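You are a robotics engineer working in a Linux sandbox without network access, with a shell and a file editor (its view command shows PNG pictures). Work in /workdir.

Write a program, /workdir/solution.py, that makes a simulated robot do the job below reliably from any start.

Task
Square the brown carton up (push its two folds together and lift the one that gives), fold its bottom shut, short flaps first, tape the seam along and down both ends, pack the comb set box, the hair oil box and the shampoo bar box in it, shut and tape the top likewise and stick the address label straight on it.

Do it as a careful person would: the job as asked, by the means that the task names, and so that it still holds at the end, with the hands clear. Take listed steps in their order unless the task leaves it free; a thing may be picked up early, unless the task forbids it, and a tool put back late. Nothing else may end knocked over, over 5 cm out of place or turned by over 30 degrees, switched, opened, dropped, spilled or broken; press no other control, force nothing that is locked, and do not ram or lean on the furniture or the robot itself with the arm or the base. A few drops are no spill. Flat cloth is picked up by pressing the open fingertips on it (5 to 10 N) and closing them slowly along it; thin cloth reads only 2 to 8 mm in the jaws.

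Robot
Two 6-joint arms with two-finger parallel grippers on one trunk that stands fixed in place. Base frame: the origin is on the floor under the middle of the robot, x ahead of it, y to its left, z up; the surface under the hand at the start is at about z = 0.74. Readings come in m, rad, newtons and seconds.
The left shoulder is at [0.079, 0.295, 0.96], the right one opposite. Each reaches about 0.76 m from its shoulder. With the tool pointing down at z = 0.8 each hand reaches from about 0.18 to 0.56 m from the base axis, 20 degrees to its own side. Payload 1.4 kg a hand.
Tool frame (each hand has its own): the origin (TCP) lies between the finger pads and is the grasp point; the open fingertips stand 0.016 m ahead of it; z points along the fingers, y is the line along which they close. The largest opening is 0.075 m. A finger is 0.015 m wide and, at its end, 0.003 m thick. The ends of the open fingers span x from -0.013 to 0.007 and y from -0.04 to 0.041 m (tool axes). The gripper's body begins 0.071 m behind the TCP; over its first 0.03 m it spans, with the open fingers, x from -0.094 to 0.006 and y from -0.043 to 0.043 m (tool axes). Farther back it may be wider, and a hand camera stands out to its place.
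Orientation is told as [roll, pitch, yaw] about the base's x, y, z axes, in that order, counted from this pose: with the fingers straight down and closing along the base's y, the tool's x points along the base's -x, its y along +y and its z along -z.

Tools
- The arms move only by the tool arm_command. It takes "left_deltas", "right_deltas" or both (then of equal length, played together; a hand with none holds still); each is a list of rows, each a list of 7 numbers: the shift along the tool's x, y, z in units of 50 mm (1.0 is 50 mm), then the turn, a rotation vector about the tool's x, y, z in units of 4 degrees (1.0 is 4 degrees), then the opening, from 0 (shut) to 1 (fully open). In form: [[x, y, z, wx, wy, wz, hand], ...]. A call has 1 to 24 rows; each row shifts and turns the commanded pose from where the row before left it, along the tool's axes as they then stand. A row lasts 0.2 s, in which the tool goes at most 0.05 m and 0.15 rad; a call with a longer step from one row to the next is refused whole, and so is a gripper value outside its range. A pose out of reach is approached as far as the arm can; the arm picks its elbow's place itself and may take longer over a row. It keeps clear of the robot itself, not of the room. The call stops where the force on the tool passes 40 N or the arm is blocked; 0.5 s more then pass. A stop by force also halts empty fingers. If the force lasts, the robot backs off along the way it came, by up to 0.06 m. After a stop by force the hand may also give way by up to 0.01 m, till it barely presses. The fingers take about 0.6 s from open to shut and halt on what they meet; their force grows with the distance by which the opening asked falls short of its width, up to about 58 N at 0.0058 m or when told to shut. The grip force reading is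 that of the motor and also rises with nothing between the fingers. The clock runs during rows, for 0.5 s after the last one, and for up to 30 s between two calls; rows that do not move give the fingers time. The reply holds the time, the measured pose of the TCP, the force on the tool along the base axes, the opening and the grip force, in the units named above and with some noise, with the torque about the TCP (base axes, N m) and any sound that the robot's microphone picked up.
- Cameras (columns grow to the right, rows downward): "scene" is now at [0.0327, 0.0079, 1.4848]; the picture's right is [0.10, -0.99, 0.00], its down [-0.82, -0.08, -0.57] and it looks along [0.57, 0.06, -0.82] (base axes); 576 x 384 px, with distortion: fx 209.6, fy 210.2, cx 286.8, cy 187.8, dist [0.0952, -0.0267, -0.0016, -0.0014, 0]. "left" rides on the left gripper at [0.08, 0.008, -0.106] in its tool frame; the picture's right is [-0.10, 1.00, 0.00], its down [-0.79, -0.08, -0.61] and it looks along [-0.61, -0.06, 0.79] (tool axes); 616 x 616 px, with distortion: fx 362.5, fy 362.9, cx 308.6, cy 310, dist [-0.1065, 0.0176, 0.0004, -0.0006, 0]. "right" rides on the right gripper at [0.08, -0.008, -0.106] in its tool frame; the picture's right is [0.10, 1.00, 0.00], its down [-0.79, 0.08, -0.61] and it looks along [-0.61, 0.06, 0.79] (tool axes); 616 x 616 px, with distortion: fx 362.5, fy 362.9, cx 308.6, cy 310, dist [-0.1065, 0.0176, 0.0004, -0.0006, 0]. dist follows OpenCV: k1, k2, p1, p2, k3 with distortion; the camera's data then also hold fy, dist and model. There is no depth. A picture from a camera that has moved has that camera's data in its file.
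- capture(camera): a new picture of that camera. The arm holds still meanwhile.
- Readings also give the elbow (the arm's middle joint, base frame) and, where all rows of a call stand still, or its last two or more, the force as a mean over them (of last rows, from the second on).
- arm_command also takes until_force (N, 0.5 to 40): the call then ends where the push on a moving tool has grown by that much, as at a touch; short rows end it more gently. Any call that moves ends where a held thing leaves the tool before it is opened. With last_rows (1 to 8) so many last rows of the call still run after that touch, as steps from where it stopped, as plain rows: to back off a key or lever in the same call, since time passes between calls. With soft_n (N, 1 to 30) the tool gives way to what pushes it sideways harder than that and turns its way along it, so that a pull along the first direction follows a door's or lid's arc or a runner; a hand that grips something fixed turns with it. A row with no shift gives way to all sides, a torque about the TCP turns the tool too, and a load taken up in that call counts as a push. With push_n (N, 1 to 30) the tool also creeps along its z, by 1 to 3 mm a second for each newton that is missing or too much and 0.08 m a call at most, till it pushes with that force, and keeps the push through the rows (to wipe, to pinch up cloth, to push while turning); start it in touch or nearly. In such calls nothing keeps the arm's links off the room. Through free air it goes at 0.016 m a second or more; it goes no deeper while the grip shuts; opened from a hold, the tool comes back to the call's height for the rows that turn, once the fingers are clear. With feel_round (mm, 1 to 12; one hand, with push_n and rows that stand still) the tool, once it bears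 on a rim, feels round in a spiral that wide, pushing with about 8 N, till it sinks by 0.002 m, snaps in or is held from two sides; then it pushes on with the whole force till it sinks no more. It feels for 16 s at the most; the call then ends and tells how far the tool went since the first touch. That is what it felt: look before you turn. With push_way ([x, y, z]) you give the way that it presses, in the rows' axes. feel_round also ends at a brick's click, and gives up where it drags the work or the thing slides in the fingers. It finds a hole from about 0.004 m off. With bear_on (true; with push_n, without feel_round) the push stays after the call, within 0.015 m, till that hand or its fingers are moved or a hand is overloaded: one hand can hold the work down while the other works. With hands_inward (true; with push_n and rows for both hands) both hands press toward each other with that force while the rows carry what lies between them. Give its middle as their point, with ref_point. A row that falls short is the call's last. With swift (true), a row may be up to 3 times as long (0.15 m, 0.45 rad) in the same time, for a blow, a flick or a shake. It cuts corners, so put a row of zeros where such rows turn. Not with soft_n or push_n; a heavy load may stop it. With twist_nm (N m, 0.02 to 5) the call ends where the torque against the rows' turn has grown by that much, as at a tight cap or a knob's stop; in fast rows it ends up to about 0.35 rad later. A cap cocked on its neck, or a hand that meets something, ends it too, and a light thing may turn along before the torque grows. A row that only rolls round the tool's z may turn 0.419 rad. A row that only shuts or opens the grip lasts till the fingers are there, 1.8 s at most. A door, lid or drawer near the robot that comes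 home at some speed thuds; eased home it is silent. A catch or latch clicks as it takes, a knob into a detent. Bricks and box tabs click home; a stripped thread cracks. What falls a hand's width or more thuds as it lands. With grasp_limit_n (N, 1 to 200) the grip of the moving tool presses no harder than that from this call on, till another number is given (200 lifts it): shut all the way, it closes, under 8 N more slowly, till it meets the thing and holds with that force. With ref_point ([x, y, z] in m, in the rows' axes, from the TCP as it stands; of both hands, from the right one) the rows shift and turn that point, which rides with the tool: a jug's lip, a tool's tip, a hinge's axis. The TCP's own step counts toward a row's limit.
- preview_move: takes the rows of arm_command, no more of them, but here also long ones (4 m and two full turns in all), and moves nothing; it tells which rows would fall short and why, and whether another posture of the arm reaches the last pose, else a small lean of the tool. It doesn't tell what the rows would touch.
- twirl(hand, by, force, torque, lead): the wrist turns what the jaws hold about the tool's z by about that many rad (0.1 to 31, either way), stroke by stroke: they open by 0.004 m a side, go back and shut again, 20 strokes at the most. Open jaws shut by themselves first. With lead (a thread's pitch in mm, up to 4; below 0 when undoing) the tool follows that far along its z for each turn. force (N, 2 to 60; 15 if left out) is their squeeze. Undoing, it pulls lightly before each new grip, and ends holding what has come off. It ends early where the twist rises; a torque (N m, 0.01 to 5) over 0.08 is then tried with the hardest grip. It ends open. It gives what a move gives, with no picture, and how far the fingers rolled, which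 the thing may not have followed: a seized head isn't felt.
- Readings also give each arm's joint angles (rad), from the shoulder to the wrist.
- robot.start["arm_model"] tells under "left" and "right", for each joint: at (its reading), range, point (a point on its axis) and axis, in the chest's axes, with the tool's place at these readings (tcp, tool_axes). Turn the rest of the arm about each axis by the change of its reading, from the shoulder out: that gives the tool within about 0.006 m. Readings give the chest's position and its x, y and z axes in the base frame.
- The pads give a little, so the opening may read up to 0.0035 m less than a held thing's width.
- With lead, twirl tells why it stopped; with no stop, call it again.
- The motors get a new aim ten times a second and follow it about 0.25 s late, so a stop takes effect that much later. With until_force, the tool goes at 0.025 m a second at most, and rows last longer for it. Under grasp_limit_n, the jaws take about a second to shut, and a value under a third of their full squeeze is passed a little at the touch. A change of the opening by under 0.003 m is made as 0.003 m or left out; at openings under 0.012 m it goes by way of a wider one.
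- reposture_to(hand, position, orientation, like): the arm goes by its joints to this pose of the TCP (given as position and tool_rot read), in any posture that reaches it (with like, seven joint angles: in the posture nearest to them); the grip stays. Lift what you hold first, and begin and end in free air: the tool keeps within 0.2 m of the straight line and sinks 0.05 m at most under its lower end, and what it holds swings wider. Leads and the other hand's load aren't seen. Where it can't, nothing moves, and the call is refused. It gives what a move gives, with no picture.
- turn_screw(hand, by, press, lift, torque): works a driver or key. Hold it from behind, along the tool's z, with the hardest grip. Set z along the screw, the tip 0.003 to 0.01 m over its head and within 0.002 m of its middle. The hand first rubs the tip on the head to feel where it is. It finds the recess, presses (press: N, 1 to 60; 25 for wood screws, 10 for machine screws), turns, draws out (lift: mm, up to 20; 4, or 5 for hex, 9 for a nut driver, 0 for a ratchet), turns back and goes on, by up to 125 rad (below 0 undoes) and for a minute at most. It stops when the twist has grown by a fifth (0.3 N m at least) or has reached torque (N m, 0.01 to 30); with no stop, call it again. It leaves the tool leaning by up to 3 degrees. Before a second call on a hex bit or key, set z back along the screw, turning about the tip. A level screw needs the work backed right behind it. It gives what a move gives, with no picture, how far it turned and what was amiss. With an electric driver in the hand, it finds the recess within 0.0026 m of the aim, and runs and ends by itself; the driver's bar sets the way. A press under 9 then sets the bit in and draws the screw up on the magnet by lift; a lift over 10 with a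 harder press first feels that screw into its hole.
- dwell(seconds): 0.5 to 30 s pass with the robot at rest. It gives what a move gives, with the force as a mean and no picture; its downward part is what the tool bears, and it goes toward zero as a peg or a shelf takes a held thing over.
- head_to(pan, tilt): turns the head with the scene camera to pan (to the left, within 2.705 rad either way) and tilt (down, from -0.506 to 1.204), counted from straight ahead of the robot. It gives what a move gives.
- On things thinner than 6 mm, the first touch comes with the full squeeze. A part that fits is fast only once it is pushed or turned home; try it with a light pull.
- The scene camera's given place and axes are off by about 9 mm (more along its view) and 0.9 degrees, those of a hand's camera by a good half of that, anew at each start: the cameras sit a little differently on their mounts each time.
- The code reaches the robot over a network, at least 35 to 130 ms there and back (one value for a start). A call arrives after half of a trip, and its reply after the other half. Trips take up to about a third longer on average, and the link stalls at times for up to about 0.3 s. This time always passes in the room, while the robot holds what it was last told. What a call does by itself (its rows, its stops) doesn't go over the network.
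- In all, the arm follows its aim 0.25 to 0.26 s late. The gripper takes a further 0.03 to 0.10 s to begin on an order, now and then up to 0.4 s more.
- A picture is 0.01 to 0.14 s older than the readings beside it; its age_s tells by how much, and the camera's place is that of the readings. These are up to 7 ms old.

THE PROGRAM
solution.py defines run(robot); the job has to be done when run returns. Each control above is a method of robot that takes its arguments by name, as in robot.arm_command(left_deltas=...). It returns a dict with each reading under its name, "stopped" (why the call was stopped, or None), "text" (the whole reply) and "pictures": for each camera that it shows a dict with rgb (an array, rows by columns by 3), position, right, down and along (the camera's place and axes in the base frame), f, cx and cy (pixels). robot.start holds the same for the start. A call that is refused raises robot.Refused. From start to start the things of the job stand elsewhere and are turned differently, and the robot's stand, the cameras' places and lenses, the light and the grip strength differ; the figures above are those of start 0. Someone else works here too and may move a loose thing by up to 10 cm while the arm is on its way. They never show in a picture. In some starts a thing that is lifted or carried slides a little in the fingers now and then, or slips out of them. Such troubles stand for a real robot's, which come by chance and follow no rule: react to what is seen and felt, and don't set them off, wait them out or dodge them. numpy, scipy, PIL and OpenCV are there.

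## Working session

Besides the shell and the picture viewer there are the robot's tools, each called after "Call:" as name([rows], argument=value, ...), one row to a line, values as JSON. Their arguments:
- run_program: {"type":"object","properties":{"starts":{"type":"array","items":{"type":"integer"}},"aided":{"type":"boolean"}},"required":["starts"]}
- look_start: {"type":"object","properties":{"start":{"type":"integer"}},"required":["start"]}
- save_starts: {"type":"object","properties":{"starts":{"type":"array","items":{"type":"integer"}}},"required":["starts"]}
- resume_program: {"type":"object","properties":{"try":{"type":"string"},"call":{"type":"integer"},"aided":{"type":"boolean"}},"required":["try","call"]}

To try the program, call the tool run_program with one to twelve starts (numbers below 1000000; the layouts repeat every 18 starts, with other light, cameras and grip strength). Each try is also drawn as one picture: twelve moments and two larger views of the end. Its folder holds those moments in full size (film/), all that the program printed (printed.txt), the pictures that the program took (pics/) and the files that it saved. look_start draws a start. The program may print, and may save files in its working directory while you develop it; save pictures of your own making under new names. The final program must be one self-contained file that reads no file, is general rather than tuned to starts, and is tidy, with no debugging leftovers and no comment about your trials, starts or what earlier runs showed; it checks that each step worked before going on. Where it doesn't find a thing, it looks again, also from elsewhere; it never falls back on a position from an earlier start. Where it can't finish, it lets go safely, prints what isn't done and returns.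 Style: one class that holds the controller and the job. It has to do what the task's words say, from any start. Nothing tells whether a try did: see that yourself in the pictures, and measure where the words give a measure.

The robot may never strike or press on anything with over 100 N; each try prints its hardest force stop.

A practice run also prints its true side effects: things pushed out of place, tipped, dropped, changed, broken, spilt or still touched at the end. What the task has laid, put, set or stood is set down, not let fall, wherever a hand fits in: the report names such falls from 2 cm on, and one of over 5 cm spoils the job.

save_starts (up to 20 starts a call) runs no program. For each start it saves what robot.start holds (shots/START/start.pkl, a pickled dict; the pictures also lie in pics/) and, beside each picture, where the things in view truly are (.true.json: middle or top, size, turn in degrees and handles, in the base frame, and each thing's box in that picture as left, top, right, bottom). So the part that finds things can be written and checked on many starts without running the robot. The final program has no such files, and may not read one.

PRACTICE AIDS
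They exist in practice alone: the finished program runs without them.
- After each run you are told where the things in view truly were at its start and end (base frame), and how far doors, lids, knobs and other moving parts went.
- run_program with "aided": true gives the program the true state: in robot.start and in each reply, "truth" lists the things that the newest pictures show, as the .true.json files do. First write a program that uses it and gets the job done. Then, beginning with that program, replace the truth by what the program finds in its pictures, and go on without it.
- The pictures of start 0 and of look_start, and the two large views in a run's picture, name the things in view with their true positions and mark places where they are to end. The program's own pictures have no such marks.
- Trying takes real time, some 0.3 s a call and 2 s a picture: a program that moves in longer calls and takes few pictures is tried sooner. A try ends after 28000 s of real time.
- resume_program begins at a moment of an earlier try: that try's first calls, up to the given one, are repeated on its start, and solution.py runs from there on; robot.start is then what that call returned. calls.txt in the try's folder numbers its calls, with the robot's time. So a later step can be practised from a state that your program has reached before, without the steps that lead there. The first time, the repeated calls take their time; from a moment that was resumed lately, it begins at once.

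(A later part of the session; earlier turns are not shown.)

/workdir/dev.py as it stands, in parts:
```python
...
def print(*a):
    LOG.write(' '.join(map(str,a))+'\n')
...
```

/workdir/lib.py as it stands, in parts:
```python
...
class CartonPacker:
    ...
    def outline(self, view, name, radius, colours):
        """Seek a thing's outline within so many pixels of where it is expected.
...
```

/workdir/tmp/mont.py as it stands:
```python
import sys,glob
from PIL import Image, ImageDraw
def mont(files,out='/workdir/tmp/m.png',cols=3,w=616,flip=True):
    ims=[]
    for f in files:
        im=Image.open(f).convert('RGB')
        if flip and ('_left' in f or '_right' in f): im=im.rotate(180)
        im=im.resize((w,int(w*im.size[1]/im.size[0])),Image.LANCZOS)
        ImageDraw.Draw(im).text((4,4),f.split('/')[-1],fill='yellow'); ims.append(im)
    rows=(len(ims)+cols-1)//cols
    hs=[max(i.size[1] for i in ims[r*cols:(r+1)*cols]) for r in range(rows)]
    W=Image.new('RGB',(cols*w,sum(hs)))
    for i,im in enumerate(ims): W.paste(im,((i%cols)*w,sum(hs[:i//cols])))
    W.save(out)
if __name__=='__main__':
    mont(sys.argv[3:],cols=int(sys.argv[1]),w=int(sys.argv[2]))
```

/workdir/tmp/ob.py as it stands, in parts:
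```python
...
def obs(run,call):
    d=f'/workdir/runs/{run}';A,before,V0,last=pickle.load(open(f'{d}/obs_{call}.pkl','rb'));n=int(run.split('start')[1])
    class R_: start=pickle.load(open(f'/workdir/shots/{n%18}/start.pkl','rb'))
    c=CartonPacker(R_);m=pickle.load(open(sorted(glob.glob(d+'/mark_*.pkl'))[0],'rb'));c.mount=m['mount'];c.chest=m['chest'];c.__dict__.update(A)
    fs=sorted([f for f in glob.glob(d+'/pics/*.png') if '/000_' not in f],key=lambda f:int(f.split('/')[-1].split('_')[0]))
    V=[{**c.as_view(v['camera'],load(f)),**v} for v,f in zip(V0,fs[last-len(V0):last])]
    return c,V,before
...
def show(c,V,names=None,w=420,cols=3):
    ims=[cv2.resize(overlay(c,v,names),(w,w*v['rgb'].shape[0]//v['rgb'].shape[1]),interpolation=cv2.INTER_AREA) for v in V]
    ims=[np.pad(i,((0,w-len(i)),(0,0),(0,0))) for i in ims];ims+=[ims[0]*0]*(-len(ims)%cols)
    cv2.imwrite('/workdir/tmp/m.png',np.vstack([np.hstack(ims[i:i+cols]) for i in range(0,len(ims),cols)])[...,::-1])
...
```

```bash
cd /workdir && cat src/50_tape.py src/55_pack.py src/60_job.py; cat dev.py exp/all.py l.sh
```

```text
    # ------------------------------------------------------------------ taking and setting down

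    def hold(self, hand, name):
        """Note that a hand holds a thing, as both now stand; with None, that it holds nothing."""
        self.held[hand], self.load[hand], self.working_point[hand] = name, (0.0, TIP), TIP
        self.carried[hand] = np.zeros((0, 4))
        if name:
            self.grasp[hand] = grasp = inverse(self.aim[hand]) @ self.place(name)
            if name == "gun":
                balls = GUN_BALLS
                self.load[hand], self.working_point[hand] = (GUN_WEIGHT, apply(grasp, GUN_CENTRE)), apply(grasp, ROLLER)
            else:
                points = edge_points(solids(self.parts(name))[1], 0.04)[1]
                balls = np.column_stack([points, np.full(len(points), 0.001)])
            self.carried[hand] = np.column_stack([apply(grasp, balls[:, :3]), balls[:, 3]])

    def bringing(self, hand, place):
        """The tool pose that has what the hand holds at a place."""
        return place @ inverse(self.grasp[hand])

    def take_gun(self, yaw, lean):
        """Grip the lying gun by its handle, with the camera towards its end (yaw 0) or its head (yaw 180)."""
        def handle(up=0.0):
            return self.place("gun") @ pose((-0.06, -0.018, 0.022 + up), down(yaw, lean))

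        self.touched = ("gun",)
        self.travel("right", handle(0.06), 0.055)
        self.glance("gun")
        self.move(right=handle(0.045))
        self.settle("right")
        self.move(right=handle(), speed=0.5)
        self.settle("right")
        self.move(right=0.03)
        self.grip("right", 0.0)
        self.check(0.012 < self.width("right") < 0.028, "the gun's handle is not in the fingers")
        self.hold("right", "gun")
        self.move(right=[handle(0.025), handle(0.06)], speed=0.4)

    def lay_gun(self, x, y, yaw):
        """Lay the gun down on its side."""
        place = on_table(x, y, yaw)
        goal = self.bringing("right", place)
        self.touched = ("gun",)
        self.travel("right", shifted(goal, 0.06 * Z))
        self.move(right=shifted(goal, 0.025 * Z), speed=0.7)
        self.settle("right", tolerance=0.003)
        self.move(right=shifted(goal, 0.002 * Z), speed=0.3)
        self.hold("right", None)
        self.stand("gun", place)
        self.move(right=goal, speed=0.3)
        self.grip("right", 0.05)
        self.move(right=shifted(goal, 0.08 * Z))

    def turn_gun(self, x, y, yaw, lean):
        """Lay the gun down where the hand can grip it the other way round."""
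        self.take_gun(0, lean)
        self.lay_gun(x, y, yaw)
        if self.rehearsing:
            self.take_gun(180, -15)

    # ------------------------------------------------------------------ taping

    def tape_seam(self, midway, slope):
        """Roll the tape up the right end, along the seam and down the left end, and cut it; the left hand holds."""
        rim, roll, hold = self.rim(), 6.5, 12.0

        def gun(y, z, slope, along=0.0, up=0.0):
            rotation = np.column_stack([-Z, -Y, -X]) @ rot(Z, 98 - slope)
            return self.bringing("right", rim @ pose((0, y, z) - rotation @ ROLLER, rotation)), rim[:3, :3] @ (0, along, up)

        def on_seam(z, force=0.0, against=0.0):
            return touch(rim, (0, 0.075, 0.003 + z), down(-90, 27), (0, against, -force))

        def beside(z, force=0.0, against=0.0):
            return touch(rim, (0.062, 0.01, 0.002 + z), rot((-0.64, 0.77, 0), 47) @ down(-60), (0, against, -force))

        self.touched = ("carton",)
        self.travel("left", on_seam(0.085)[0], FULL_OPENING)
        self.glance("carton")
        self.move(left=on_seam(0.06))
        self.settle("left")
        self.move(left=[on_seam(0.04, 3), on_seam(0.02, 7), (*on_seam(0, hold), 0.06)], speed=0.5)
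        self.travel("right", gun(-0.17, 0.03, 90)[0])
        self.move(right=gun(-0.15, -0.05, 90))
        self.settle("right")
        self.sounds = ""
        self.move(right=gun(-0.135, -0.05, 90), speed=0.2)
        self.move(on_seam(0, hold, -0.65 * roll), gun(-0.135, -0.05, 90, roll), 0.5)
        self.move(right=gun(-0.135, -0.004, 90, roll), speed=0.2)
        self.move(on_seam(0, hold), gun(-0.135, -0.004, 90, 0.5), 0.5)
        self.move(right=[gun(-0.134, 0.014, 88), gun(-0.116, 0.018, 86)], speed=0.4)
        self.move(right=[gun(-0.116, 0.013, 86, 0, -roll), gun(midway, 0.013, slope, 1, -roll)], speed=0.3)
        self.bend(near=90, far=90, left=92, right=92)
        self.move(left=[on_seam(0), shifted(on_seam(0.03)[0], 0.01 * rim[:3, 1]), (*beside(0.025), 0.0), beside(0.01)])
        self.move(left=beside(0), speed=0.3)
        self.move(left=beside(0, hold))
        self.move(right=[gun(0.03, 0.013, 58, 1, -roll), gun(0.112, 0.013, 44, 1, -roll)], speed=0.3)
        self.move(right=[gun(0.116, 0.013, 43), gun(0.137, 0.012, 42), gun(0.14, -0.018, 41), gun(0.135, -0.018, 41)], speed=0.4)
        self.move(beside(0, hold, 0.55 * roll), gun(0.135, -0.018, 41, -roll, -1), 0.5)
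        self.move(right=gun(0.135, -0.055, 41, -roll, -1), speed=0.2)
        self.sounds = ""
        for slope in (56, 62, 68):
            self.move(right=gun(0.123 + max(0.012, -0.0275 * np.cos(np.radians(slope + 63))), -0.055, slope, -4), speed=0.3)
            if "snap" in self.sounds:
                break
        self.move(beside(0, hold), gun(0.141, -0.05, slope), 0.5)
        self.move(right=[gun(0.16, -0.05, slope), gun(0.16, 0.05, slope)])
        self.move(left=[beside(0), beside(0.025)])

    # ------------------------------------------------------------------ packing

    def box_frame(self, name):
        """A frame on a box's top, with y along it and x away from the robot."""
        width, _, height = BOXES[name]
        x, y, _, _, _, yaw = self.things[name]
        return on_table(x, y, wrapped(yaw, 180)) @ pose(height * Z), width

    def draw_box(self, name, by, pitch):
        """Hook the fingertips behind a box and draw it out from under the label."""
        def hook(x, z, force=(0, 0, 0)):
            top, width = self.box_frame(name)
            return touch(top, (width / 2 + x, 0, z), rot(Y, pitch) @ tool_axes(X, Y), force)

        self.touched = (name, "label", "feeder")
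        self.travel("left", hook(-0.025, 0.025)[0], 0.0)
        self.glance(name)
        self.settle("left")
        self.move(left=[hook(0.008, 0.004), hook(0.013, -0.004), -3 * Z, hook(0.013 - by, -0.004, (-2, 0, -3)), 0 * Z], speed=0.3)
        self.move(left=hook(-by, 0.02))
        self.stand(name, shifted(self.place(name), -(by - 0.005) * self.box_frame(name)[0][:3, 0]))

    def take_box(self, name, along, lean):
        """Grip a box lightly across its width and lift it."""
        width, _, height = BOXES[name]

        def top(up):
            return touch(self.box_frame(name)[0], (0, along, up), down(-90, lean))[0]

        self.touched = (name,)
        self.travel("left", top(0.04), width + 0.012)
        self.glance(name)
        self.move(left=top(0.012), speed=0.7)
        self.settle("left")
        self.move(left=top(-DEPTH[name]), speed=0.5)
        self.settle("left")
        self.move(left=width + 0.006)
        self.grip("left", 0.0, 9)
        self.check(abs(self.width("left") - width) < 0.007, f"the {name} is not in the fingers")
        self.hold("left", name)
        self.move(left=top(0.05), speed=0.6)

    def stow_box(self, name):
        """Lower a box to the carton's floor and, unless it is the last, push it to a long wall."""
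        carton, (width, _, height), side = self.place("carton"), BOXES[name], WALL[name]
        x, y, floor = 0.012 * side - 0.002 * (side == 0), -0.032, 0.008

        def box(up, x=x):
            lean = np.interp(up, (0.06, 0.19), (3 + 250 * x, 16))
            turn = rot(Z, 0 if self.grasp["left"][0, 1] > 0 else 180)
            return self.bringing("left", carton @ pose((x, y, floor + up), rot(Y, -lean)) @ pose(height / 2 * Z, turn))

        def tips(x, z):
            return touch(carton, (x, y, floor + z), rot(Y, -5 - 250 * x) @ down(-90, 16))

        self.touched = ("carton", name)
        self.travel("left", box(0.21))
        self.settle("left")
        self.move(left=[box(0.16), box(0.11), box(0.06), box(0.04)], speed=0.7)
        self.move(left=box(0.002), speed=0.3)
        self.check(self.width("left") > width - 0.007, f"the {name} has left the fingers")
        self.grip("left", width + 0.007)
        self.hold("left", None)
        self.put(name, carton @ pose((side * (0.082 - width / 2), y, floor + height / 2)))
        self.move(left=box(DEPTH[name] + 0.012), speed=0.6)
        if side:
            behind = x - side * (width / 2 + 0.014)
            self.move(left=[0.0, tips(behind, height + 0.012), tips(behind, 0.012)], speed=0.6)
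            self.move(left=tips(side * (0.079 - width), 0.012), speed=0.4)
            self.move(left=[tips(side * 0.015, 0.015), tips(0, 0.07)], speed=0.7)
        self.move(left=[box(0.06, 0), box(0.13, 0), box(0.2, 0)])

    # ------------------------------------------------------------------ labelling

    def take_label(self, pitch, swing):
        """Pinch the label's free end and peel it off the feeder."""
        def pinch(x, z=0.0):
            return touch(self.place("label"), (x, 0, z), rot(Z, swing) @ rot(Y, pitch) @ tool_axes(X, Y))[0]

        self.touched = ("label", "feeder")
        self.travel("left", pinch(-0.075, 0.008), 0.03)
        self.glance("label")
        self.settle("left")
        self.move(left=pinch(-0.043), speed=0.3)
        self.settle("left")
        self.move(left=0.012)
        self.grip("left", 0.0)
        self.hold("left", "label")
        self.move(left=[pinch(-0.043, 0.008), pinch(-0.04, 0.025), pinch(-0.04, 0.06), pinch(-0.06, 0.1)], speed=0.4)

    def lay_label(self):
        """Lay the label along the seam, half over the tape, and dab it on with the other hand."""
        rim = self.rim()

        def end(y, z, tip):
            return self.bringing("left", rim @ pose((0.035, y, 0.002 + z), rot(Z, -90) @ rot(Y, tip)) @ pose(0.043 * X))

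        def dab(y, z=0.0, force=0.0):
            return touch(rim, (0.035, y, 0.002 + z), down(40, 20), -force * Z)

        self.touched = ("carton", "label")
        self.travel("left", end(0.035, 0.075, 0))
        self.settle("left")
        self.move(left=[end(0.03, 0.05, 0), end(0.036, 0.03, 2), end(0.041, 0.012, 5), end(0.043, 0.004, 7)], speed=0.3)
        leaving = [end(0.05, 0.004, 7), end(0.07, 0.004, 7), end(0.1, 0.02, 7)]
        self.hold("left", None)
        self.put("label", rim @ pose((0.035, 0, 0.004), rot(Z, -90)))
        self.travel("right", dab(-0.045, 0.03)[0], 0.0)
        for y in (-0.045, -0.02):
            self.move(right=[dab(y, 0.01), dab(y), dab(y, 0, 5), dab(y, 0, 5), dab(y), dab(y, 0.01)], speed=0.5)
        self.move(right=[dab(-0.01, 0.01), dab(-0.01), dab(-0.01, 0, 5)], speed=0.5)
        self.move(left=[0.012] + leaving, speed=0.2)
        self.travel("left", self.lookout("left", rim[:3, 3]), FULL_OPENING)
        self.move(right=[dab(-0.01), dab(-0.01, 0.012)], speed=0.5)
        for y in (0.02, 0.045):
            self.move(right=[dab(y, 0.012), dab(y), dab(y, 0, 5), dab(y, 0, 5), dab(y), dab(y, 0.012)], speed=0.5)
        self.move(right=dab(0.045, 0.04))

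    # ------------------------------------------------------------------ the job

    def back_off(self):
        """After trouble: stop pushing, let go of the carton and lift the hands off it."""
        for h in HANDS:
            with contextlib.suppress(Failed):
                if self.held[h] and self.width(h) < 0.004 and self.held[h] != "label":
                    self.hold(h, None)
                self.move(**{h: (self.tool(h), 0 * Z)})
                if not self.held[h] and self.opening[h] < self.width(h) - 0.001:
                    self.grip(h, min(self.width(h) + 0.02, FULL_OPENING))
                if self.aim[h][2, 3] < 1.05:
                    self.move(**{h: shifted(self.aim[h] @ pose(-0.03 * Z), 0.02 * Z)}, speed=0.5)

    def until(self, done, what, step, name="carton"):
        """Try a step, looking at the result each time, till it is done."""
        for attempt in range(TRIES):
            if done():
                return
            try:
                step(attempt)
            except Failed as trouble:
                print(f"Trouble in trying to {what}: {trouble}.")
                self.back_off()
            self.observe(name)
        self.check(done(), f"could not {what}")

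    def square_up(self):
        fold = {"along": (-0.042, -0.09, 0.05), "tilt": (25, 10, 30), "lean": (30, 0, 40)}
        pin = {"pitch": (48, 44, 61), "swing": (10, 0, 35)}
        held = []

        def whole(pitch, swing, **values):
            self.lift_fold(pitch=pitch, swing=swing, **values)
            self.overfold(134, -0.01, 55, 20, pitch, swing)
            self.withdraw(self.centre("carton"))
            self.stand_up(*STATIONS["upside down"], 35)

        def lift(_):
            self.make_room(whole, STATIONS["squaring"], **fold, **pin)
            self.do(self.lift_fold, **fold, **pin)

        def overfold(_):
            corner = self.angle("corner")
            to = np.clip(held[-1] * 90 / corner, held[-1] + 3, 146) if held and corner > 70 else 133
            self.do(functools.partial(self.overfold, to), along=(-0.01, -0.04, 0.03), tilt=(55, 45, 65), lean=(20, 0, 40), **pin)
            held.append(to)

        self.until(lambda: self.angle("corner") > 25, "open the flat carton", lift)
        self.until(lambda: self.angle("corner") > 86, "square the carton up", overfold)

    def stand_on_top(self):
        def attempt(_):
            self.do(self.stand_up, **self.around(*STATIONS["upside down"], 0.5), swing=(30, 10, 60))

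        self.until(lambda: self.stance == "upside down", "stand the carton on its top", attempt)

    def shut(self):
        """Fold the four upper flaps in, the short ones first."""
        start, short = STATIONS[self.stance], {"along": (0.01, 0, 0.02), "tilt": (28, 18, 34)}
        near, far = {"tilt": (76, 68, 85)}, {"tilt": (70, 40, 85), "lean": (15, 10, 28)}

        def whole(along, tilt, near_tilt, far_tilt, lean):
            for step, *values in ((self.bend_flap, "left", 46, along, tilt), (self.bend_flap, "right", 46, along, tilt),
                                  (self.shut_near, near_tilt), (self.shut_far, far_tilt, lean)):
                step(*values)
                self.withdraw(self.centre("carton"))

        def crease(name, _):
            self.work(functools.partial(self.bend_flap, name, 46), start, **short)
            self.creased.add(name)

        self.creased = set()
        self.make_room(whole, start, **short, near_tilt=near["tilt"], far_tilt=far["tilt"], lean=far["lean"])
        for name in HANDS:
            self.until(lambda: name in self.creased, f"bend the {name} flap", functools.partial(crease, name))
        self.until(lambda: min(self.angle("left"), self.angle("right")) > 55 and self.angle("near") > 30, "fold the short flaps",
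                   lambda _: self.work(self.shut_near, start, **near))
        self.until(lambda: self.angle("far") > 30, "fold the far flap", lambda _: self.work(self.shut_far, start, **far))

    def fetch_gun(self):
        """Get the gun into the right hand, head towards the camera."""
        take = functools.partial(self.take_gun, 180, -15)
        self.observe("gun")
        self.gun_home = self.gun_home or tuple(self.things["gun"][[0, 1, 5]])
        if self.plan(take)[0] > 1.5:
            self.do(self.turn_gun, **self.around(*STATIONS["gun"]), lean=(5, -15, 25))
            self.observe("gun")
        self.do(take)

    def tape(self):
        slopes = {"midway": (-0.045, -0.07, -0.03), "slope": (89, 84, 100)}

        def armed(**values):
            self.grasp["right"] = inverse(pose((-0.06, -0.018, 0.022), down(180, -15)))
            self.put("gun", self.aim["right"] @ self.grasp["right"])
            self.hold("right", "gun")
            self.tape_seam(**values)

        def attempt(_):
            if not self.held["right"]:
                self.make_room(armed, STATIONS["taping"], **slopes)
                self.fetch_gun()
                self.spot = tuple(self.things["gun"][[0, 1, 5]])
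            self.do(self.tape_seam, **slopes)
            self.withdraw(self.centre("carton"))
            self.do(self.lay_gun, **self.around(*self.spot, 0.3))

        self.until(lambda: min(self.angle("near"), self.angle("far")) > 80, "tape the seam", attempt)

    def turn_upright(self):
        self.until(lambda: self.stance == "upright", "turn the carton over",
                   lambda _: self.do(self.turn_over, **self.around(*STATIONS["turning"], 0.6)))

    def pack(self, name):
        def both_steps(**values):
            self.take_box(name, **values)
            self.stow_box(name)

        def drawn(by, pitch, **values):
            self.draw_box(name, by, pitch)
            self.take_box(name, **values)

        hook = {"by": (0.05, 0.035, 0.06), "pitch": (45, 35, 60)}
        settings = {"along": (0, -0.015, 0.015), "lean": (16, 6, 24)}
        self.observe(name)
        if self.plan(functools.partial(self.take_box, name), **settings)[0] > self.plan(drawn, **hook, **settings)[0] + 0.5:
            self.do(functools.partial(self.draw_box, name), **hook)
            self.observe(name)
        self.work(both_steps, STATIONS["packing"], **settings)
        self.withdraw(self.centre("carton"))
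        del self.things[name]

    def return_gun(self):
        self.observe("gun")

        def back(lean, **place):
            self.take_gun(0, lean)
            self.lay_gun(**place)

        self.do(back, lean=(5, -15, 25), **self.around(*self.gun_home, 0.1))
        self.observe("gun")

    def label(self):
        def both_steps(**values):
            self.take_label(**values)
            self.lay_label()

        self.observe("label")
        self.work(both_steps, STATIONS["taping"], pitch=(25, 18, 40), swing=(0, -50, 50))
        self.withdraw(self.centre("carton"))

    def stages(self):
        return [self.square_up, self.stand_on_top, self.shut, self.tape, self.turn_upright,
                *[functools.partial(self.pack, name) for name in BOXES], self.shut, self.tape, self.return_gun, self.label]

# ---- development wrapper: logging, marks
import pickle, time, os, sys, traceback
np.set_printoptions(precision=3, suppress=True, linewidth=220, legacy='1.25')
LOG=open('log.txt','w',buffering=1)
def print(*a):
    LOG.write(' '.join(map(str,a))+'\n')
def nm(f): return getattr(f,'__name__',None) or f.func.__name__+str(tuple(round(a,3) if isinstance(a,float) else a for a in f.args))
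def caller(skip=('judge','move','travel','both','sweep','stand','play','call','wait','grip','settle','dwell','follow')):
    f=sys._getframe(2)
    while f.f_code.co_name in skip: f=f.f_back
    return f'{f.f_code.co_name}+{f.f_lineno-f.f_code.co_firstlineno}'
TRUE={'carton':'brown carton','label':'address label','gun':'red tape gun'}
class Dev(CartonPacker):
    where={}
    def __init__(s, robot):
        s.n=0; s.pic=0; s.truth={}; s.cpu=time.process_time(); s.stage=0
        if 'RESUME' in globals():
            s.robot=robot; s.state=robot.start
            s.restore(RESUME); s.pic=0
        else: super().__init__(robot)
    def call(s,name,**k):
        if s.rehearsing: return s.state
        r=super().call(name,**k); s.n+=1
        if name=='capture': s.pic+=1
        if r['stopped'] or 'out of reach' in r['text']: print(f'   #{s.n} STOP',caller(),str(r['stopped'])[:150],[l[:170] for l in r['text'].split('\n') if 'out of reach' in l],{h:(np.linalg.norm(s.command[h][:3,3]-s.reading(h)[:3,3]).round(3)) for h in HANDS})
        for l in r['text'].split('\n'):
            if l.startswith('heard'): print(f'     ~#{s.n}',caller(),l[:90])
        if r.get('truth'): s.truth.update({x['name']:{**x,'call':s.n} for x in r['truth']})
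        return r
    def play(s,rows):
        super().play(rows)
        w=caller()
        if not w.startswith(('withdraw','survey')): print(f'       .#{s.n}',w,*[f"{h[0]} miss {(s.miss(h)*1e3).round(0)} F {felt(s,h)}{torque(s,h) if 'follow' in w or 'bend' in w else ''} w {s.width(h)*1e3:.0f}" for h in rows])
    def strain(s,w,m,c):
        if s.tolerated==np.inf and max(0,1-m/c)**2>s.strains.get(w,0): s.where[w]=caller()
        super().strain(w,m,c)
    def top(c): return ' '.join(f"{'-'.join(k) if isinstance(k,tuple) else k}={v:.1f}@{c.where.get(k)}" for k,v in sorted(c.strains.items(),key=lambda t:-t[1]) if v>.15)
    def do(s,step,**k):
        st,v=s.plan(step,**k)
        print(f" DO #{s.n} {nm(step)} {st:.2f}",*[f'{a}={b:.3g}' for a,b in v.items()],s.top())
        s.check(st<MOST_STRAIN,'there is no room for it');step(**v)
    def told(s,name):
        t=s.truth.get(TRUE.get(name,name));x=s.things[name]
        out=f'{x[:2]} {x[5]:.1f} '+(str(x[6:].round(0)) if name=='carton' else '')
        if not t or t['call']<s.n-3: return out+' (no truth)'
        c=np.array(t['centre'][:2]);yaw=t['yaw']+(0 if name=='gun' else 90)
        if name=='carton':
            T=s.truth;W=[v['now'] if 'back' not in n else 180-v['now'] for n,v in T.items() if n.endswith('wall') and v['call']>=s.n-3]
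            if s.stance!='lying': c=min((c+k*(rot(Z,yaw)@X)[:2]*.085 for k in(1,-1)),key=lambda p:np.linalg.norm(p-x[:2]))
            out+=f" TRUE W={W[0] if W else -1:.0f} "+' '.join(sorted(f"{''.join(w[0] for w in n.split()[2:4])}={v['now']:.0f}" for n,v in T.items() if n.endswith('flap') and abs(v['now'])>.5))
        return out+f" off {((x[:2]-c)*1e3).round(0)} {wrapped(x[5]-yaw,180):.1f} tilt {t['tilt']}"
    def locate(s,name,views):
        s.q=super().locate(name,views);s.qs.append(round(s.q,2));s.views=views;return s.q
    def dump(s,name):
        pickle.dump(({k:getattr(s,k) for k in('things','fixtures','errors','table_corner','stance','table_colour','held','colours')},s.before,[{k:v for k,v in w.items() if k not in('rgb','valid','clear')} for w in s.views],s.pic),open(f'obs_{s.n}.pkl','wb'))
    def observe(s,name):
        if s.rehearsing: return super().observe(name)
        s.qs=[];s.before=s.things[name]
        try: super().observe(name)
        finally:
            print(f'  SEE #{s.n} p{s.pic} {name} q',s.qs,s.told(name))
            if s.qs: s.dump(name)
    def glance(s,name):
        if s.rehearsing: return
        s.qs=[];s.before=s.things[name]
        try: super().glance(name)
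        finally: print(f'    glance #{s.n} p{s.pic} {name} q',s.qs,s.told(name));s.dump(name)
    def mark(s,name):
        d={k:v for k,v in s.__dict__.items() if k not in('robot','cpu','views') and not callable(v)}; d['state']={k:v for k,v in s.state.items() if k!='pictures'}
        pickle.dump(d,open(f'mark_{name}.pkl','wb')); print(f'=== MARK {name} at call {s.n} t={s.state["time_s"]:.0f} cpu={time.process_time()-s.cpu:.0f}')
    def restore(s,what):
        run_,name=what.split()
        s.__dict__.update(pickle.load(open(f'/workdir/runs/{run_}/mark_{name}.pkl','rb')))
def felt(c,h):
    """force that the working point exerts, from the springs' deflection"""
    q=c.joints_for(h,c.reading(h))[0];qc=c.joints_for(h,c.command[h])[0]
    tau=(qc-q)*JOINT_STIFFNESS-c.torques(h,q,(c.load[h][0]*Z,c.load[h][1]))
    J=np.column_stack([c.torques(h,q,(e,c.working_point[h])) for e in np.eye(3)]);w=1/(JOINT_FRICTION*JOINT_STIFFNESS)
    return np.linalg.lstsq(J*w[:,None],tau*w,rcond=None)[0].round(0)
def torque(c,h):
    q=c.joints_for(h,c.reading(h))[0];qc=c.joints_for(h,c.command[h])[0];f,P,A=c.links(h,q)
    return ' T '+str(np.linalg.solve(np.hstack([np.cross(A,f[:3,3]-P),A]),(qc-q)*JOINT_STIFFNESS)[3:].round(2))
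def job(c,last=99):
    if 'RESUME' not in globals():
        c.survey();print({n:round(q[0],2) for n,q in c.seen.items()},np.round(c.leaflet,2),list(c.fixtures));c.mark(0)
    for i,st in enumerate(c.stages()):
        if c.stage<=i<last: st();c.stage=i+1;c.mark(i+1)
def run(robot):
    try: experiment(Dev(robot))
    except Failed as e: print('FAILED',e)
    except Exception: print('CRASH',traceback.format_exc())
def experiment(c): job(c)
#!/bin/bash
# l.sh run [from to]: log without / with per-move detail
f=/workdir/runs/$1/log.txt
if [ -z "$2" ]; then grep -v '^       \.' $f | cut -c1-${W:-200}; else awk -v a=$2 -v b=$3 'match($0,/#[0-9]+/){n=substr($0,RSTART+1,RLENGTH-1)+0} n>=a&&n<=b' $f | sed 's/^ *//' | cut -c1-${W:-200}; fi
```

```bash
cd /workdir && W=170 ./l.sh 070_start16 | sed -n '1,200p'; cat v.sh; cat tmp/ob.py
```

```text
{'carton': 0.95, 'gun': 0.82, 'label': 0.95, 'comb set box': 0.81, 'hair oil box': 0.86, 'shampoo bar box': 0.97} [ 0.47  0.72 -0.28 12.  ] ['feeder', 'table', 'wall', 'l
=== MARK 0 at call 61 t=52 cpu=35
 DO #61 slide_flat 0.00 x=0.496 y=-0.0807 yaw=-10.9 along=-0.0657 tilt=13.3 lean=14.5 
    glance #67 p36 carton q [0.94] [ 0.433 -0.042] 8.1 [2. 0. 0. 0. 0.] TRUE W=2  off [ 1. -1.] 0.1 tilt 0
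  SEE #81 p39 carton q [0.97] [ 0.492 -0.077] -9.2 [2. 0. 0. 0. 0.] TRUE W=2  off [1. 2.] 0.8 tilt 0
 DO #81 lift_fold 0.00 along=-0.035 tilt=24.7 lean=29.2 pitch=47.7 swing=19.4 
    glance #87 p42 carton q [0.81] [ 0.492 -0.077] -9.2 [2. 0. 0. 0. 0.] TRUE W=2  off [1. 2.] 0.8 tilt 0
  SEE #110 p45 carton q [0.8] [ 0.498 -0.077] -9.1 [40.  0.  0.  0.  0.] TRUE W=40  off [1. 1.] 0.9 tilt 0
 DO #110 overfold(133,) 0.01 along=-0.00936 tilt=55.5 lean=16.1 pitch=47.1 swing=13.7 
    glance #116 p48 carton q [0.76] [ 0.498 -0.077] -9.1 [40.  0.  0.  0.  0.] TRUE W=40  off [1. 1.] 0.9 tilt 0
  SEE #129 p51 carton q [0.81] [ 0.497 -0.075] -9.3 [92.  0.  0.  0.  0.] TRUE W=92  off [1. 1.] 0.7 tilt 0
=== MARK 1 at call 129 t=209 cpu=75
 DO #129 stand_up 0.00 x=0.42 y=-0.06 yaw=12 swing=30 
    glance #135 p54 carton q [0.72] [ 0.497 -0.075] -9.3 [92.  0.  0.  0.  0.] TRUE W=92  off [1. 1.] 0.7 tilt 0
  SEE #150 p57 carton q [0.9] [ 0.404 -0.061] 15.0 [91.  3.  0.  2.  0.] TRUE W=91 bb=2 bt=1 ft=2 off [7. 1.] -0.0 tilt 90
=== MARK 2 at call 150 t=242 cpu=76
 DO #150 bend_flap('left', 46) 0.00 along=0.01 tilt=28 
    glance #155 p60 carton q [0.78] [ 0.404 -0.061] 15.0 [91.  3.  0.  2.  0.] TRUE W=91 bb=2 bt=1 ft=2 off [7. 1.] -0.0 tilt 90
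Trouble in trying to bend the left flap: the left flap jams.
  SEE #180 p63 carton q [0.86] [ 0.422 -0.091] 16.3 [93.  2. 12. -1.  0.] TRUE W=93 bt=1 lb=12 off [3. 4.] 0.3 tilt 90
 DO #180 bend_flap('left', 46) 0.00 along=0.01 tilt=28 
    glance #185 p66 carton q [0.84] [ 0.422 -0.091] 16.3 [93.  2. 12. -1.  0.] TRUE W=93 bt=1 lb=12 off [3. 4.] 0.3 tilt 90
  SEE #206 p69 carton q [0.86] [ 0.424 -0.094] 17.4 [92.  3. 22. -1. -0.] TRUE W=92 bt=2 ft=1 lb=21 off [4. 2.] 0.4 tilt 90
 DO #206 bend_flap('right', 46) 0.00 along=0.01 tilt=28 
    glance #211 p72 carton q [0.85] [ 0.424 -0.094] 17.4 [92.  3. 22. -1. -0.] TRUE W=92 bt=2 ft=1 lb=21 off [4. 2.] 0.4 tilt 90
  SEE #232 p75 carton q [0.84] [ 0.422 -0.089] 17.5 [92.  3. 22. -1. 22.] TRUE W=91 bt=1 lb=21 rb=22 off [3. 2.] 0.5 tilt 90
 DO #232 shut_near 0.00 tilt=76 
    glance #238 p78 carton q [0.88] [ 0.422 -0.089] 17.5 [92.  3. 22. -1. 22.] TRUE W=91 bt=1 lb=21 rb=22 off [3. 2.] 0.5 tilt 90
    glance #251 p81 carton q [0.87] [ 0.422 -0.089] 17.5 [92.  3. 96. -1. 96.] TRUE W=92 bt=2 lb=99 rb=100 off [2. 1.] 0.5 tilt 90
  SEE #274 p84 carton q [0.84] [ 0.427 -0.088] 18.2 [90. 47. 94. -1. 97.] TRUE W=90 bt=1 fb=45 lb=99 rb=99 off [7. 0.] 0.2 tilt 90
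 DO #274 shut_far 0.04 tilt=70 lean=15 
    glance #279 p87 carton q [0.82] [ 0.427 -0.088] 18.2 [90. 47. 94. -1. 97.] TRUE W=90 bt=1 fb=45 lb=99 rb=99 off [7. 0.] 0.2 tilt 90
    glance #286 p90 carton q [0.82] [ 0.427 -0.088] 18.2 [90. 90. 94. -1. 97.] TRUE W=90 bt=2 fb=91 lb=99 rb=99 off [4. 0.] 0.2 tilt 90
  SEE #307 p93 carton q [0.78] [ 0.428 -0.086] 18.4 [91. 56. 90. 46. 97.] TRUE W=90 bb=46 bt=2 fb=54 lb=99 rb=99 off [5. 2.] 0.4 tilt 90
=== MARK 3 at call 307 t=450 cpu=87
 DO #307 slide_standing 0.00 x=0.418 y=-0.0926 yaw=44.7 left=0 right=60 
    glance #313 p96 carton q [0.78] [ 0.428 -0.086] 18.4 [91. 56. 90. 46. 97.] TRUE W=90 bb=46 bt=2 fb=54 lb=99 rb=99 off [5. 2.] 0.4 tilt 90
  SEE #327 p99 carton q [0.78] [ 0.42  -0.092] 44.0 [88. 58. 95. 48. 97.] TRUE W=88 bb=46 bt=2 fb=54 lb=99 rb=99 off [ 6. -1.] 1.0 tilt 90
  SEE #333 p102 gun q [0.87] [ 0.448 -0.449] -10.9  off [ 1. -2.] 0.1 tilt 0
 DO #333 turn_gun 0.00 x=0.47 y=-0.42 yaw=66 lean=5 
    glance #338 p105 gun q [0.78] [ 0.449 -0.449] -10.7  off [ 2. -2.] 0.3 tilt 0
  SEE #359 p108 gun q [0.84] [ 0.461 -0.418] 65.1  off [-3. -3.] -0.9 tilt 0
 DO #359 take_gun(180, -15) 0.00 
    glance #364 p111 gun q [0.3] [ 0.477 -0.401] 65.5  off [13. 14.] -0.5 tilt 0
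Trouble in trying to tape the seam: the gun has been moved.
  SEE #373 p114 carton q [0.78] [ 0.418 -0.092] 43.8 [88. 61. 96. 47. 98.] TRUE W=88 bb=46 bt=2 fb=54 lb=99 rb=99 off [ 4. -1.] 0.8 tilt 90
  SEE #379 p117 gun q [0.86] [ 0.461 -0.418] 65.2  off [-3. -3.] -0.8 tilt 0
 DO #379 take_gun(180, -15) 0.00 
    glance #384 p120 gun q [0.3] [ 0.476 -0.403] 65.5  off [12. 12.] -0.5 tilt 0
Trouble in trying to tape the seam: the gun has been moved.
  SEE #393 p123 carton q [0.79] [ 0.419 -0.091] 43.9 [88. 59. 96. 47. 97.] TRUE W=88 bb=46 bt=2 fb=54 lb=99 rb=99 off [ 5. -0.] 0.9 tilt 90
  SEE #399 p126 gun q [0.85] [ 0.461 -0.419] 65.1  off [-3. -4.] -0.9 tilt 0
 DO #399 take_gun(180, -15) 0.00 
    glance #404 p129 gun q [0.29] [ 0.477 -0.402] 65.5  off [13. 13.] -0.5 tilt 0
Trouble in trying to tape the seam: the gun has been moved.
  SEE #413 p132 carton q [0.8] [ 0.419 -0.092] 43.9 [88. 59. 96. 47. 98.] TRUE W=88 bb=46 bt=2 fb=54 lb=99 rb=99 off [ 5. -1.] 0.9 tilt 90
  SEE #419 p135 gun q [0.83] [ 0.461 -0.419] 65.1  off [-3. -4.] -0.9 tilt 0
 DO #419 take_gun(180, -15) 0.00 
    glance #424 p138 gun q [0.73] [ 0.469 -0.418] 66.0  off [ 5. -3.] -0.0 tilt 0
 DO #437 tape_seam 0.01 midway=-0.045 slope=89 
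    glance #442 p141 carton q [0.89] [ 0.419 -0.092] 43.9 [88. 59. 96. 47. 98.] TRUE W=88 bb=46 bt=2 fb=54 lb=99 rb=99 off [ 5. -1.] 0.9 tilt 90
     ~#455 tape_seam+26 heard: rip, rip
     ~#458 tape_seam+29 heard: rip, rip
     ~#462 tape_seam+34 heard: rip, rip, rip
     ~#463 tape_seam+34 heard: rip
     ~#465 tape_seam+36 heard: rip
     ~#466 tape_seam+37 heard: rip
     ~#468 tape_seam+40 heard: snap
 DO #472 lay_gun 0.00 x=0.469 y=-0.418 yaw=66 
  SEE #487 p144 carton q [0.81] [ 0.419 -0.093] 43.8 [ 88. 115.  92. 104.  92.] TRUE W=88 bb=90 fb=90 ft=1 lb=98 rb=99 off [ 6. -1.] 0.8 tilt 90
=== MARK 4 at call 487 t=681 cpu=99
 DO #487 turn_over 0.01 x=0.398 y=-0.0966 yaw=16.8 
    glance #494 p147 carton q [0.76] [ 0.419 -0.093] 43.8 [ 88. 115.  92. 104.  92.] TRUE W=88 bb=90 fb=90 ft=1 lb=98 rb=99 off [ 6. -1.] 0.8 tilt 90
  SEE #510 p150 carton q [0.81] [ 0.415 -0.088] 13.0 [93. 45.  1. -0. -0.] TRUE W=88 bb=90 bt=1 fb=90 ft=1 lb=96 rb=97 off [ 1. -3.] 0.0 tilt 90
=== MARK 5 at call 510 t=726 cpu=103
  SEE #516 p153 comb set box q [0.95] [0.302 0.173] -2.8  off [-1.  0.] 0.2 tilt 0
 DO #516 both_steps 0.00 along=0.00294 lean=23.2 
    glance #521 p156 comb set box q [0.87] [0.3   0.173] -2.9  off [-3. -0.] 0.1 tilt 0
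=== MARK 6 at call 549 t=776 cpu=105
  SEE #555 p159 hair oil box q [0.87] [0.414 0.128] 85.8  off [-0.  1.] 0.8 tilt 0
 DO #555 both_steps 0.00 along=0.00161 lean=22.6 
    glance #560 p162 hair oil box q [0.82] [0.413 0.127] 85.7  off [-1.  0.] 0.7 tilt 0
=== MARK 7 at call 586 t=824 cpu=107
  SEE #592 p165 shampoo bar box q [0.99] [0.443 0.217] 33.7  off [-1.  2.] 0.7 tilt 0
 DO #592 both_steps 0.00 along=0.00325 lean=22.8 
    glance #597 p168 shampoo bar box q [0.98] [0.442 0.215] 33.2  off [-2.  0.] 0.2 tilt 0
=== MARK 8 at call 622 t=867 cpu=109
 DO #622 slide_standing 0.00 x=0.495 y=-0.115 yaw=4.53 left=0 right=45 
    glance #628 p171 carton q [0.67] [ 0.415 -0.088] 13.0 [93. 45.  1. -0. -0.] TRUE W=88 bb=90 bt=1 fb=90 ft=1 lb=90 lt=-2 rb=90 off [ 3. -9.] 0.0 tilt 90
  SEE #642 p174 carton q [0.88] [ 0.496 -0.113] 4.1 [92. 46.  2.  2.  1.] TRUE W=88 bb=90 bt=1 fb=90 ft=1 lb=90 lt=-2 rb=90 off [ 2. -3.] 1.1 tilt 90
 DO #642 bend_flap('left', 46) 0.00 along=0.01 tilt=28 
    glance #647 p177 carton q [0.84] [ 0.496 -0.113] 4.1 [92. 46.  2.  2.  1.] TRUE W=88 bb=90 bt=1 fb=90 ft=1 lb=90 lt=-2 rb=90 off [ 2. -3.] 1.1 tilt 90
  SEE #670 p180 carton q [0.85] [ 0.497 -0.115] 4.4 [92.  2. 25.  3.  1.] TRUE W=88 bb=90 bt=1 fb=90 ft=1 lb=90 lt=22 rb=90 off [ 2. -4.] 0.4 tilt 90
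 DO #670 bend_flap('right', 46) 0.00 along=0.01 tilt=28 
    glance #675 p183 carton q [0.83] [ 0.497 -0.115] 4.4 [92.  2. 25.  3.  1.] TRUE W=88 bb=90 bt=1 fb=90 ft=1 lb=90 lt=22 rb=90 off [ 2. -4.] 0.4 tilt 90
  SEE #699 p186 carton q [0.85] [ 0.496 -0.115] 4.5 [92.  2. 24.  3. 24.] TRUE W=88 bb=90 bt=1 fb=90 ft=1 lb=90 lt=22 rb=90 rt=22 off [ 2. -4.] 0.5 tilt 90
 DO #699 shut_near 0.00 tilt=76 
    glance #705 p189 carton q [0.74] [ 0.496 -0.115] 4.5 [92.  2. 24.  3. 24.] TRUE W=88 bb=90 bt=1 fb=90 ft=1 lb=90 lt=22 rb=90 rt=22 off [ 2. -4.] 0.5 tilt 90
    glance #718 p192 carton q [0.76] [ 0.496 -0.115] 4.5 [92.  2. 96.  3. 92.] TRUE W=88 bb=90 fb=90 lb=90 lt=99 rb=90 rt=101 off [ 2. -4.] 0.5 tilt 90
  SEE #741 p195 carton q [0.86] [ 0.494 -0.116] 3.7 [92. 48. 96.  3. 92.] TRUE W=88 bb=90 bt=45 fb=90 lb=90 lt=99 rb=90 rt=89 off [ 2. -4.] 0.7 tilt 90
 DO #741 shut_far 0.00 tilt=70 lean=15 
    glance #746 p198 carton q [0.82] [ 0.494 -0.116] 3.7 [92. 48. 96.  3. 92.] TRUE W=88 bb=90 bt=45 fb=90 lb=90 lt=99 rb=90 rt=89 off [ 2. -4.] 0.7 tilt 90
    glance #753 p201 carton q [0.8] [ 0.494 -0.116] 3.7 [92. 90. 96.  3. 92.] TRUE W=88 bb=90 bt=90 fb=90 lb=90 lt=99 rb=90 rt=90 off [ 2. -4.] 0.7 tilt 90
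  SEE #776 p204 carton q [0.84] [ 0.494 -0.115] 3.7 [93. 55. 90. 47. 92.] TRUE W=88 bb=90 bt=53 fb=90 ft=46 lb=90 lt=99 rb=90 rt=89 off [ 2. -4.] 0.7 tilt 90
=== MARK 9 at call 776 t=1098 cpu=143
 DO #776 slide_standing 0.00 x=0.434 y=-0.0815 yaw=46 left=-7.93 right=50.3 
    glance #782 p207 carton q [0.82] [ 0.494 -0.115] 3.7 [93. 55. 90. 47. 92.] TRUE W=88 bb=90 bt=53 fb=90 ft=46 lb=90 lt=99 rb=90 rt=89 off [ 2. -4.] 0.7 tilt 90
  SEE #794 p210 carton q [0.88] [ 0.441 -0.076] 39.4 [93. 55. 95. 47. 93.] TRUE W=88 bb=90 bt=53 fb=90 ft=46 lb=90 lt=98 rb=90 rt=89 off [ 3. -3.] 0.4 tilt 90
 DO #794 slide_standing 0.00 x=0.434 y=-0.0815 yaw=46 left=-7.93 right=50.3 
    glance #800 p213 carton q [0.8] [ 0.441 -0.076] 39.4 [93. 55. 95. 47. 93.] TRUE W=88 bb=90 bt=53 fb=90 ft=46 lb=90 lt=98 rb=90 rt=89 off [ 3. -3.] 0.4 tilt 90
  SEE #812 p216 carton q [0.89] [ 0.436 -0.08 ] 43.6 [92. 55. 98. 48. 95.] TRUE W=88 bb=90 bt=53 fb=90 ft=46 lb=90 lt=98 rb=90 rt=89 off [ 5. -4.] 0.6 tilt 90
  SEE #818 p219 gun q [0.82] [ 0.464 -0.422] 62.9  off [-0. -3.] -2.1 tilt 0
 DO #818 take_gun(180, -15) 0.00 
    glance #823 p222 gun q [0.35] [ 0.474 -0.405] 65.3  off [10. 14.] 0.3 tilt 0
Trouble in trying to tape the seam: the gun has been moved.
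  SEE #832 p225 carton q [0.92] [ 0.434 -0.081] 43.4 [92. 54. 98. 47. 96.] TRUE W=88 bb=90 bt=53 fb=90 ft=46 lb=90 lt=98 rb=90 rt=89 off [ 2. -4.] 0.4 tilt 90
  SEE #838 p228 gun q [0.81] [ 0.462 -0.421] 63.9  off [-2. -2.] -1.1 tilt 0
 DO #838 take_gun(180, -15) 0.00 
    glance #843 p231 gun q [0.36] [ 0.475 -0.405] 64.8  off [11. 14.] -0.2 tilt 0
Trouble in trying to tape the seam: the gun has been moved.
  SEE #852 p234 carton q [0.92] [ 0.433 -0.08 ] 43.3 [93. 54. 97. 47. 95.] TRUE W=88 bb=90 bt=53 fb=90 ft=46 lb=90 lt=98 rb=90 rt=89 off [ 1. -3.] 0.3 tilt 90
  SEE #858 p237 gun q [0.89] [ 0.463 -0.421] 63.5  off [-1. -2.] -1.5 tilt 0
 DO #858 take_gun(180, -15) 0.00 
    glance #863 p240 gun q [0.39] [ 0.474 -0.405] 65.3  off [10. 14.] 0.3 tilt 0
Trouble in trying to tape the seam: the gun has been moved.
  SEE #872 p243 carton q [0.93] [ 0.434 -0.081] 43.3 [92. 54. 97. 47. 93.] TRUE W=88 bb=90 bt=53 fb=90 ft=46 lb=90 lt=98 rb=90 rt=89 off [ 2. -4.] 0.3 tilt 90
  SEE #878 p246 gun q [0.88] [ 0.462 -0.421] 63.7  off [-2. -2.] -1.3 tilt 0
 DO #878 take_gun(180, -15) 0.00 
    glance #883 p249 gun q [0.35] [ 0.476 -0.407] 64.3  off [12. 12.] -0.7 tilt 0
Trouble in trying to tape the seam: the gun has been moved.
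  SEE #892 p252 carton q [0.93] [ 0.434 -0.08 ] 43.4 [92. 54. 97. 47. 92.] TRUE W=88 bb=90 bt=53 fb=90 ft=46 lb=90 lt=98 rb=90 rt=89 off [ 2. -3.] 0.4 tilt 90
  SEE #898 p255 gun q [0.88] [ 0.462 -0.421] 63.8  off [-2. -2.] -1.2 tilt 0
 DO #898 take_gun(180, -15) 0.00 
    glance #903 p258 gun q [0.36] [ 0.475 -0.406] 64.7  off [11. 13.] -0.3 tilt 0
Trouble in trying to tape the seam: the gun has been moved.
  SEE #912 p261 carton q [0.93] [ 0.434 -0.08 ] 43.3 [92. 54. 96. 47. 92.] TRUE W=88 bb=90 bt=53 fb=90 ft=46 lb=90 lt=98 rb=90 rt=89 off [ 2. -3.] 0.3 tilt 90
FAILED could not tape the seam
#!/bin/bash
# v.sh cols width items...  ; item = pic number (14), fN = film moment, 'hands' = all hand pics, 'scenes'; RUN=dir to choose the run
d=${RUN:-$(ls -d /workdir/runs/* | tail -1)}; c=$1; w=$2; shift 2; rm -f /workdir/tmp/m.png; fs=()
for i in "$@"; do
 case $i in
  f*) fs+=($d/film/$(printf %02d ${i#f})_*.png);;
  p*) fs+=($(ls $d/pics/*.png | grep -v /000_ | sort -t/ -k1,1V | sort -V | sed -n "${i#p}p"));;
  hands) fs+=($(ls $d/pics/*_left.png $d/pics/*_right.png 2>/dev/null| grep -v /000_));;
  scenes) fs+=($(ls $d/pics/*_scene.png | grep -v /000_));;
  *) fs+=($(ls $d/pics/$(printf %03d $i)_*.png));;
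 esac
done
python3 /workdir/tmp/mont.py $c $w "${fs[@]}"
# saved observations of a run: c,views,before = obs(run,call)
import sys;sys.path.insert(0,'/workdir/tmp')
from sv import *
import re
def obs(run,call):
    d=f'/workdir/runs/{run}';A,before,V0,last=pickle.load(open(f'{d}/obs_{call}.pkl','rb'));n=int(run.split('start')[1])
    class R_: start=pickle.load(open(f'/workdir/shots/{n%18}/start.pkl','rb'))
    c=CartonPacker(R_);m=pickle.load(open(sorted(glob.glob(d+'/mark_*.pkl'))[0],'rb'));c.mount=m['mount'];c.chest=m['chest'];c.__dict__.update(A)
    fs=sorted([f for f in glob.glob(d+'/pics/*.png') if '/000_' not in f],key=lambda f:int(f.split('/')[-1].split('_')[0]))
    V=[{**c.as_view(v['camera'],load(f)),**v} for v,f in zip(V0,fs[last-len(V0):last])]
    return c,V,before
def seen(run,name='carton',kind='SEE'):
    return [(int(re.search(r'#(\d+)',l)[1]),l.strip()) for l in open(f'/workdir/runs/{run}/log.txt') if l.strip().startswith(kind) and f' {name} q' in l and 'q []' not in l]
def show(c,V,names=None,w=420,cols=3):
    ims=[cv2.resize(overlay(c,v,names),(w,w*v['rgb'].shape[0]//v['rgb'].shape[1]),interpolation=cv2.INTER_AREA) for v in V]
    ims=[np.pad(i,((0,w-len(i)),(0,0),(0,0))) for i in ims];ims+=[ims[0]*0]*(-len(ims)%cols)
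    cv2.imwrite('/workdir/tmp/m.png',np.vstack([np.hstack(ims[i:i+cols]) for i in range(0,len(ims),cols)])[...,::-1])
def surveyed(run):
    d=f'/workdir/runs/{run}';n=int(run.split('start')[1])
    class R_: start=pickle.load(open(f'/workdir/shots/{n%18}/start.pkl','rb'))
    c=CartonPacker(R_);m=pickle.load(open(d+'/mark_0.pkl','rb'));c.__dict__.update({k:m[k] for k in('mount','chest','things','fixtures','errors','table_corner','table_colour')})
    fs=sorted([f for f in glob.glob(d+'/pics/*.png') if '/000_' not in f],key=lambda f:int(f.split('/')[-1].split('_')[0]))[:m['pic']];V=[]
    for f in fs:
        v=c.as_view(f.split('_')[-1][:-4],load(f));q=v.get('q',V and V[-1].get('q'));v['arms']={h:(q,.075) for h in HANDS};V.append(v)
    return c,V
```

```bash
cd /workdir/tmp && cat > g1.py <<'E'
from ob import *
c,V,before=obs('070_start16',364)
c.things['gun']=before
for v in V:
    print(v['camera'],c.outline(v,'gun',4,c.colours['gun'])[0],len(c.outline(v,'gun',4,c.colours['gun'])[1]),v['frame'][:3,3])
show(c,V,['gun'],w=520)
E
python3 g1.py
```

```text
left 4 2 [0.1849 0.334  1.0684]
right 74 1 [ 0.4715 -0.4232  0.9437]
scene 112 109 [0.0219 0.0011 1.4931]
```

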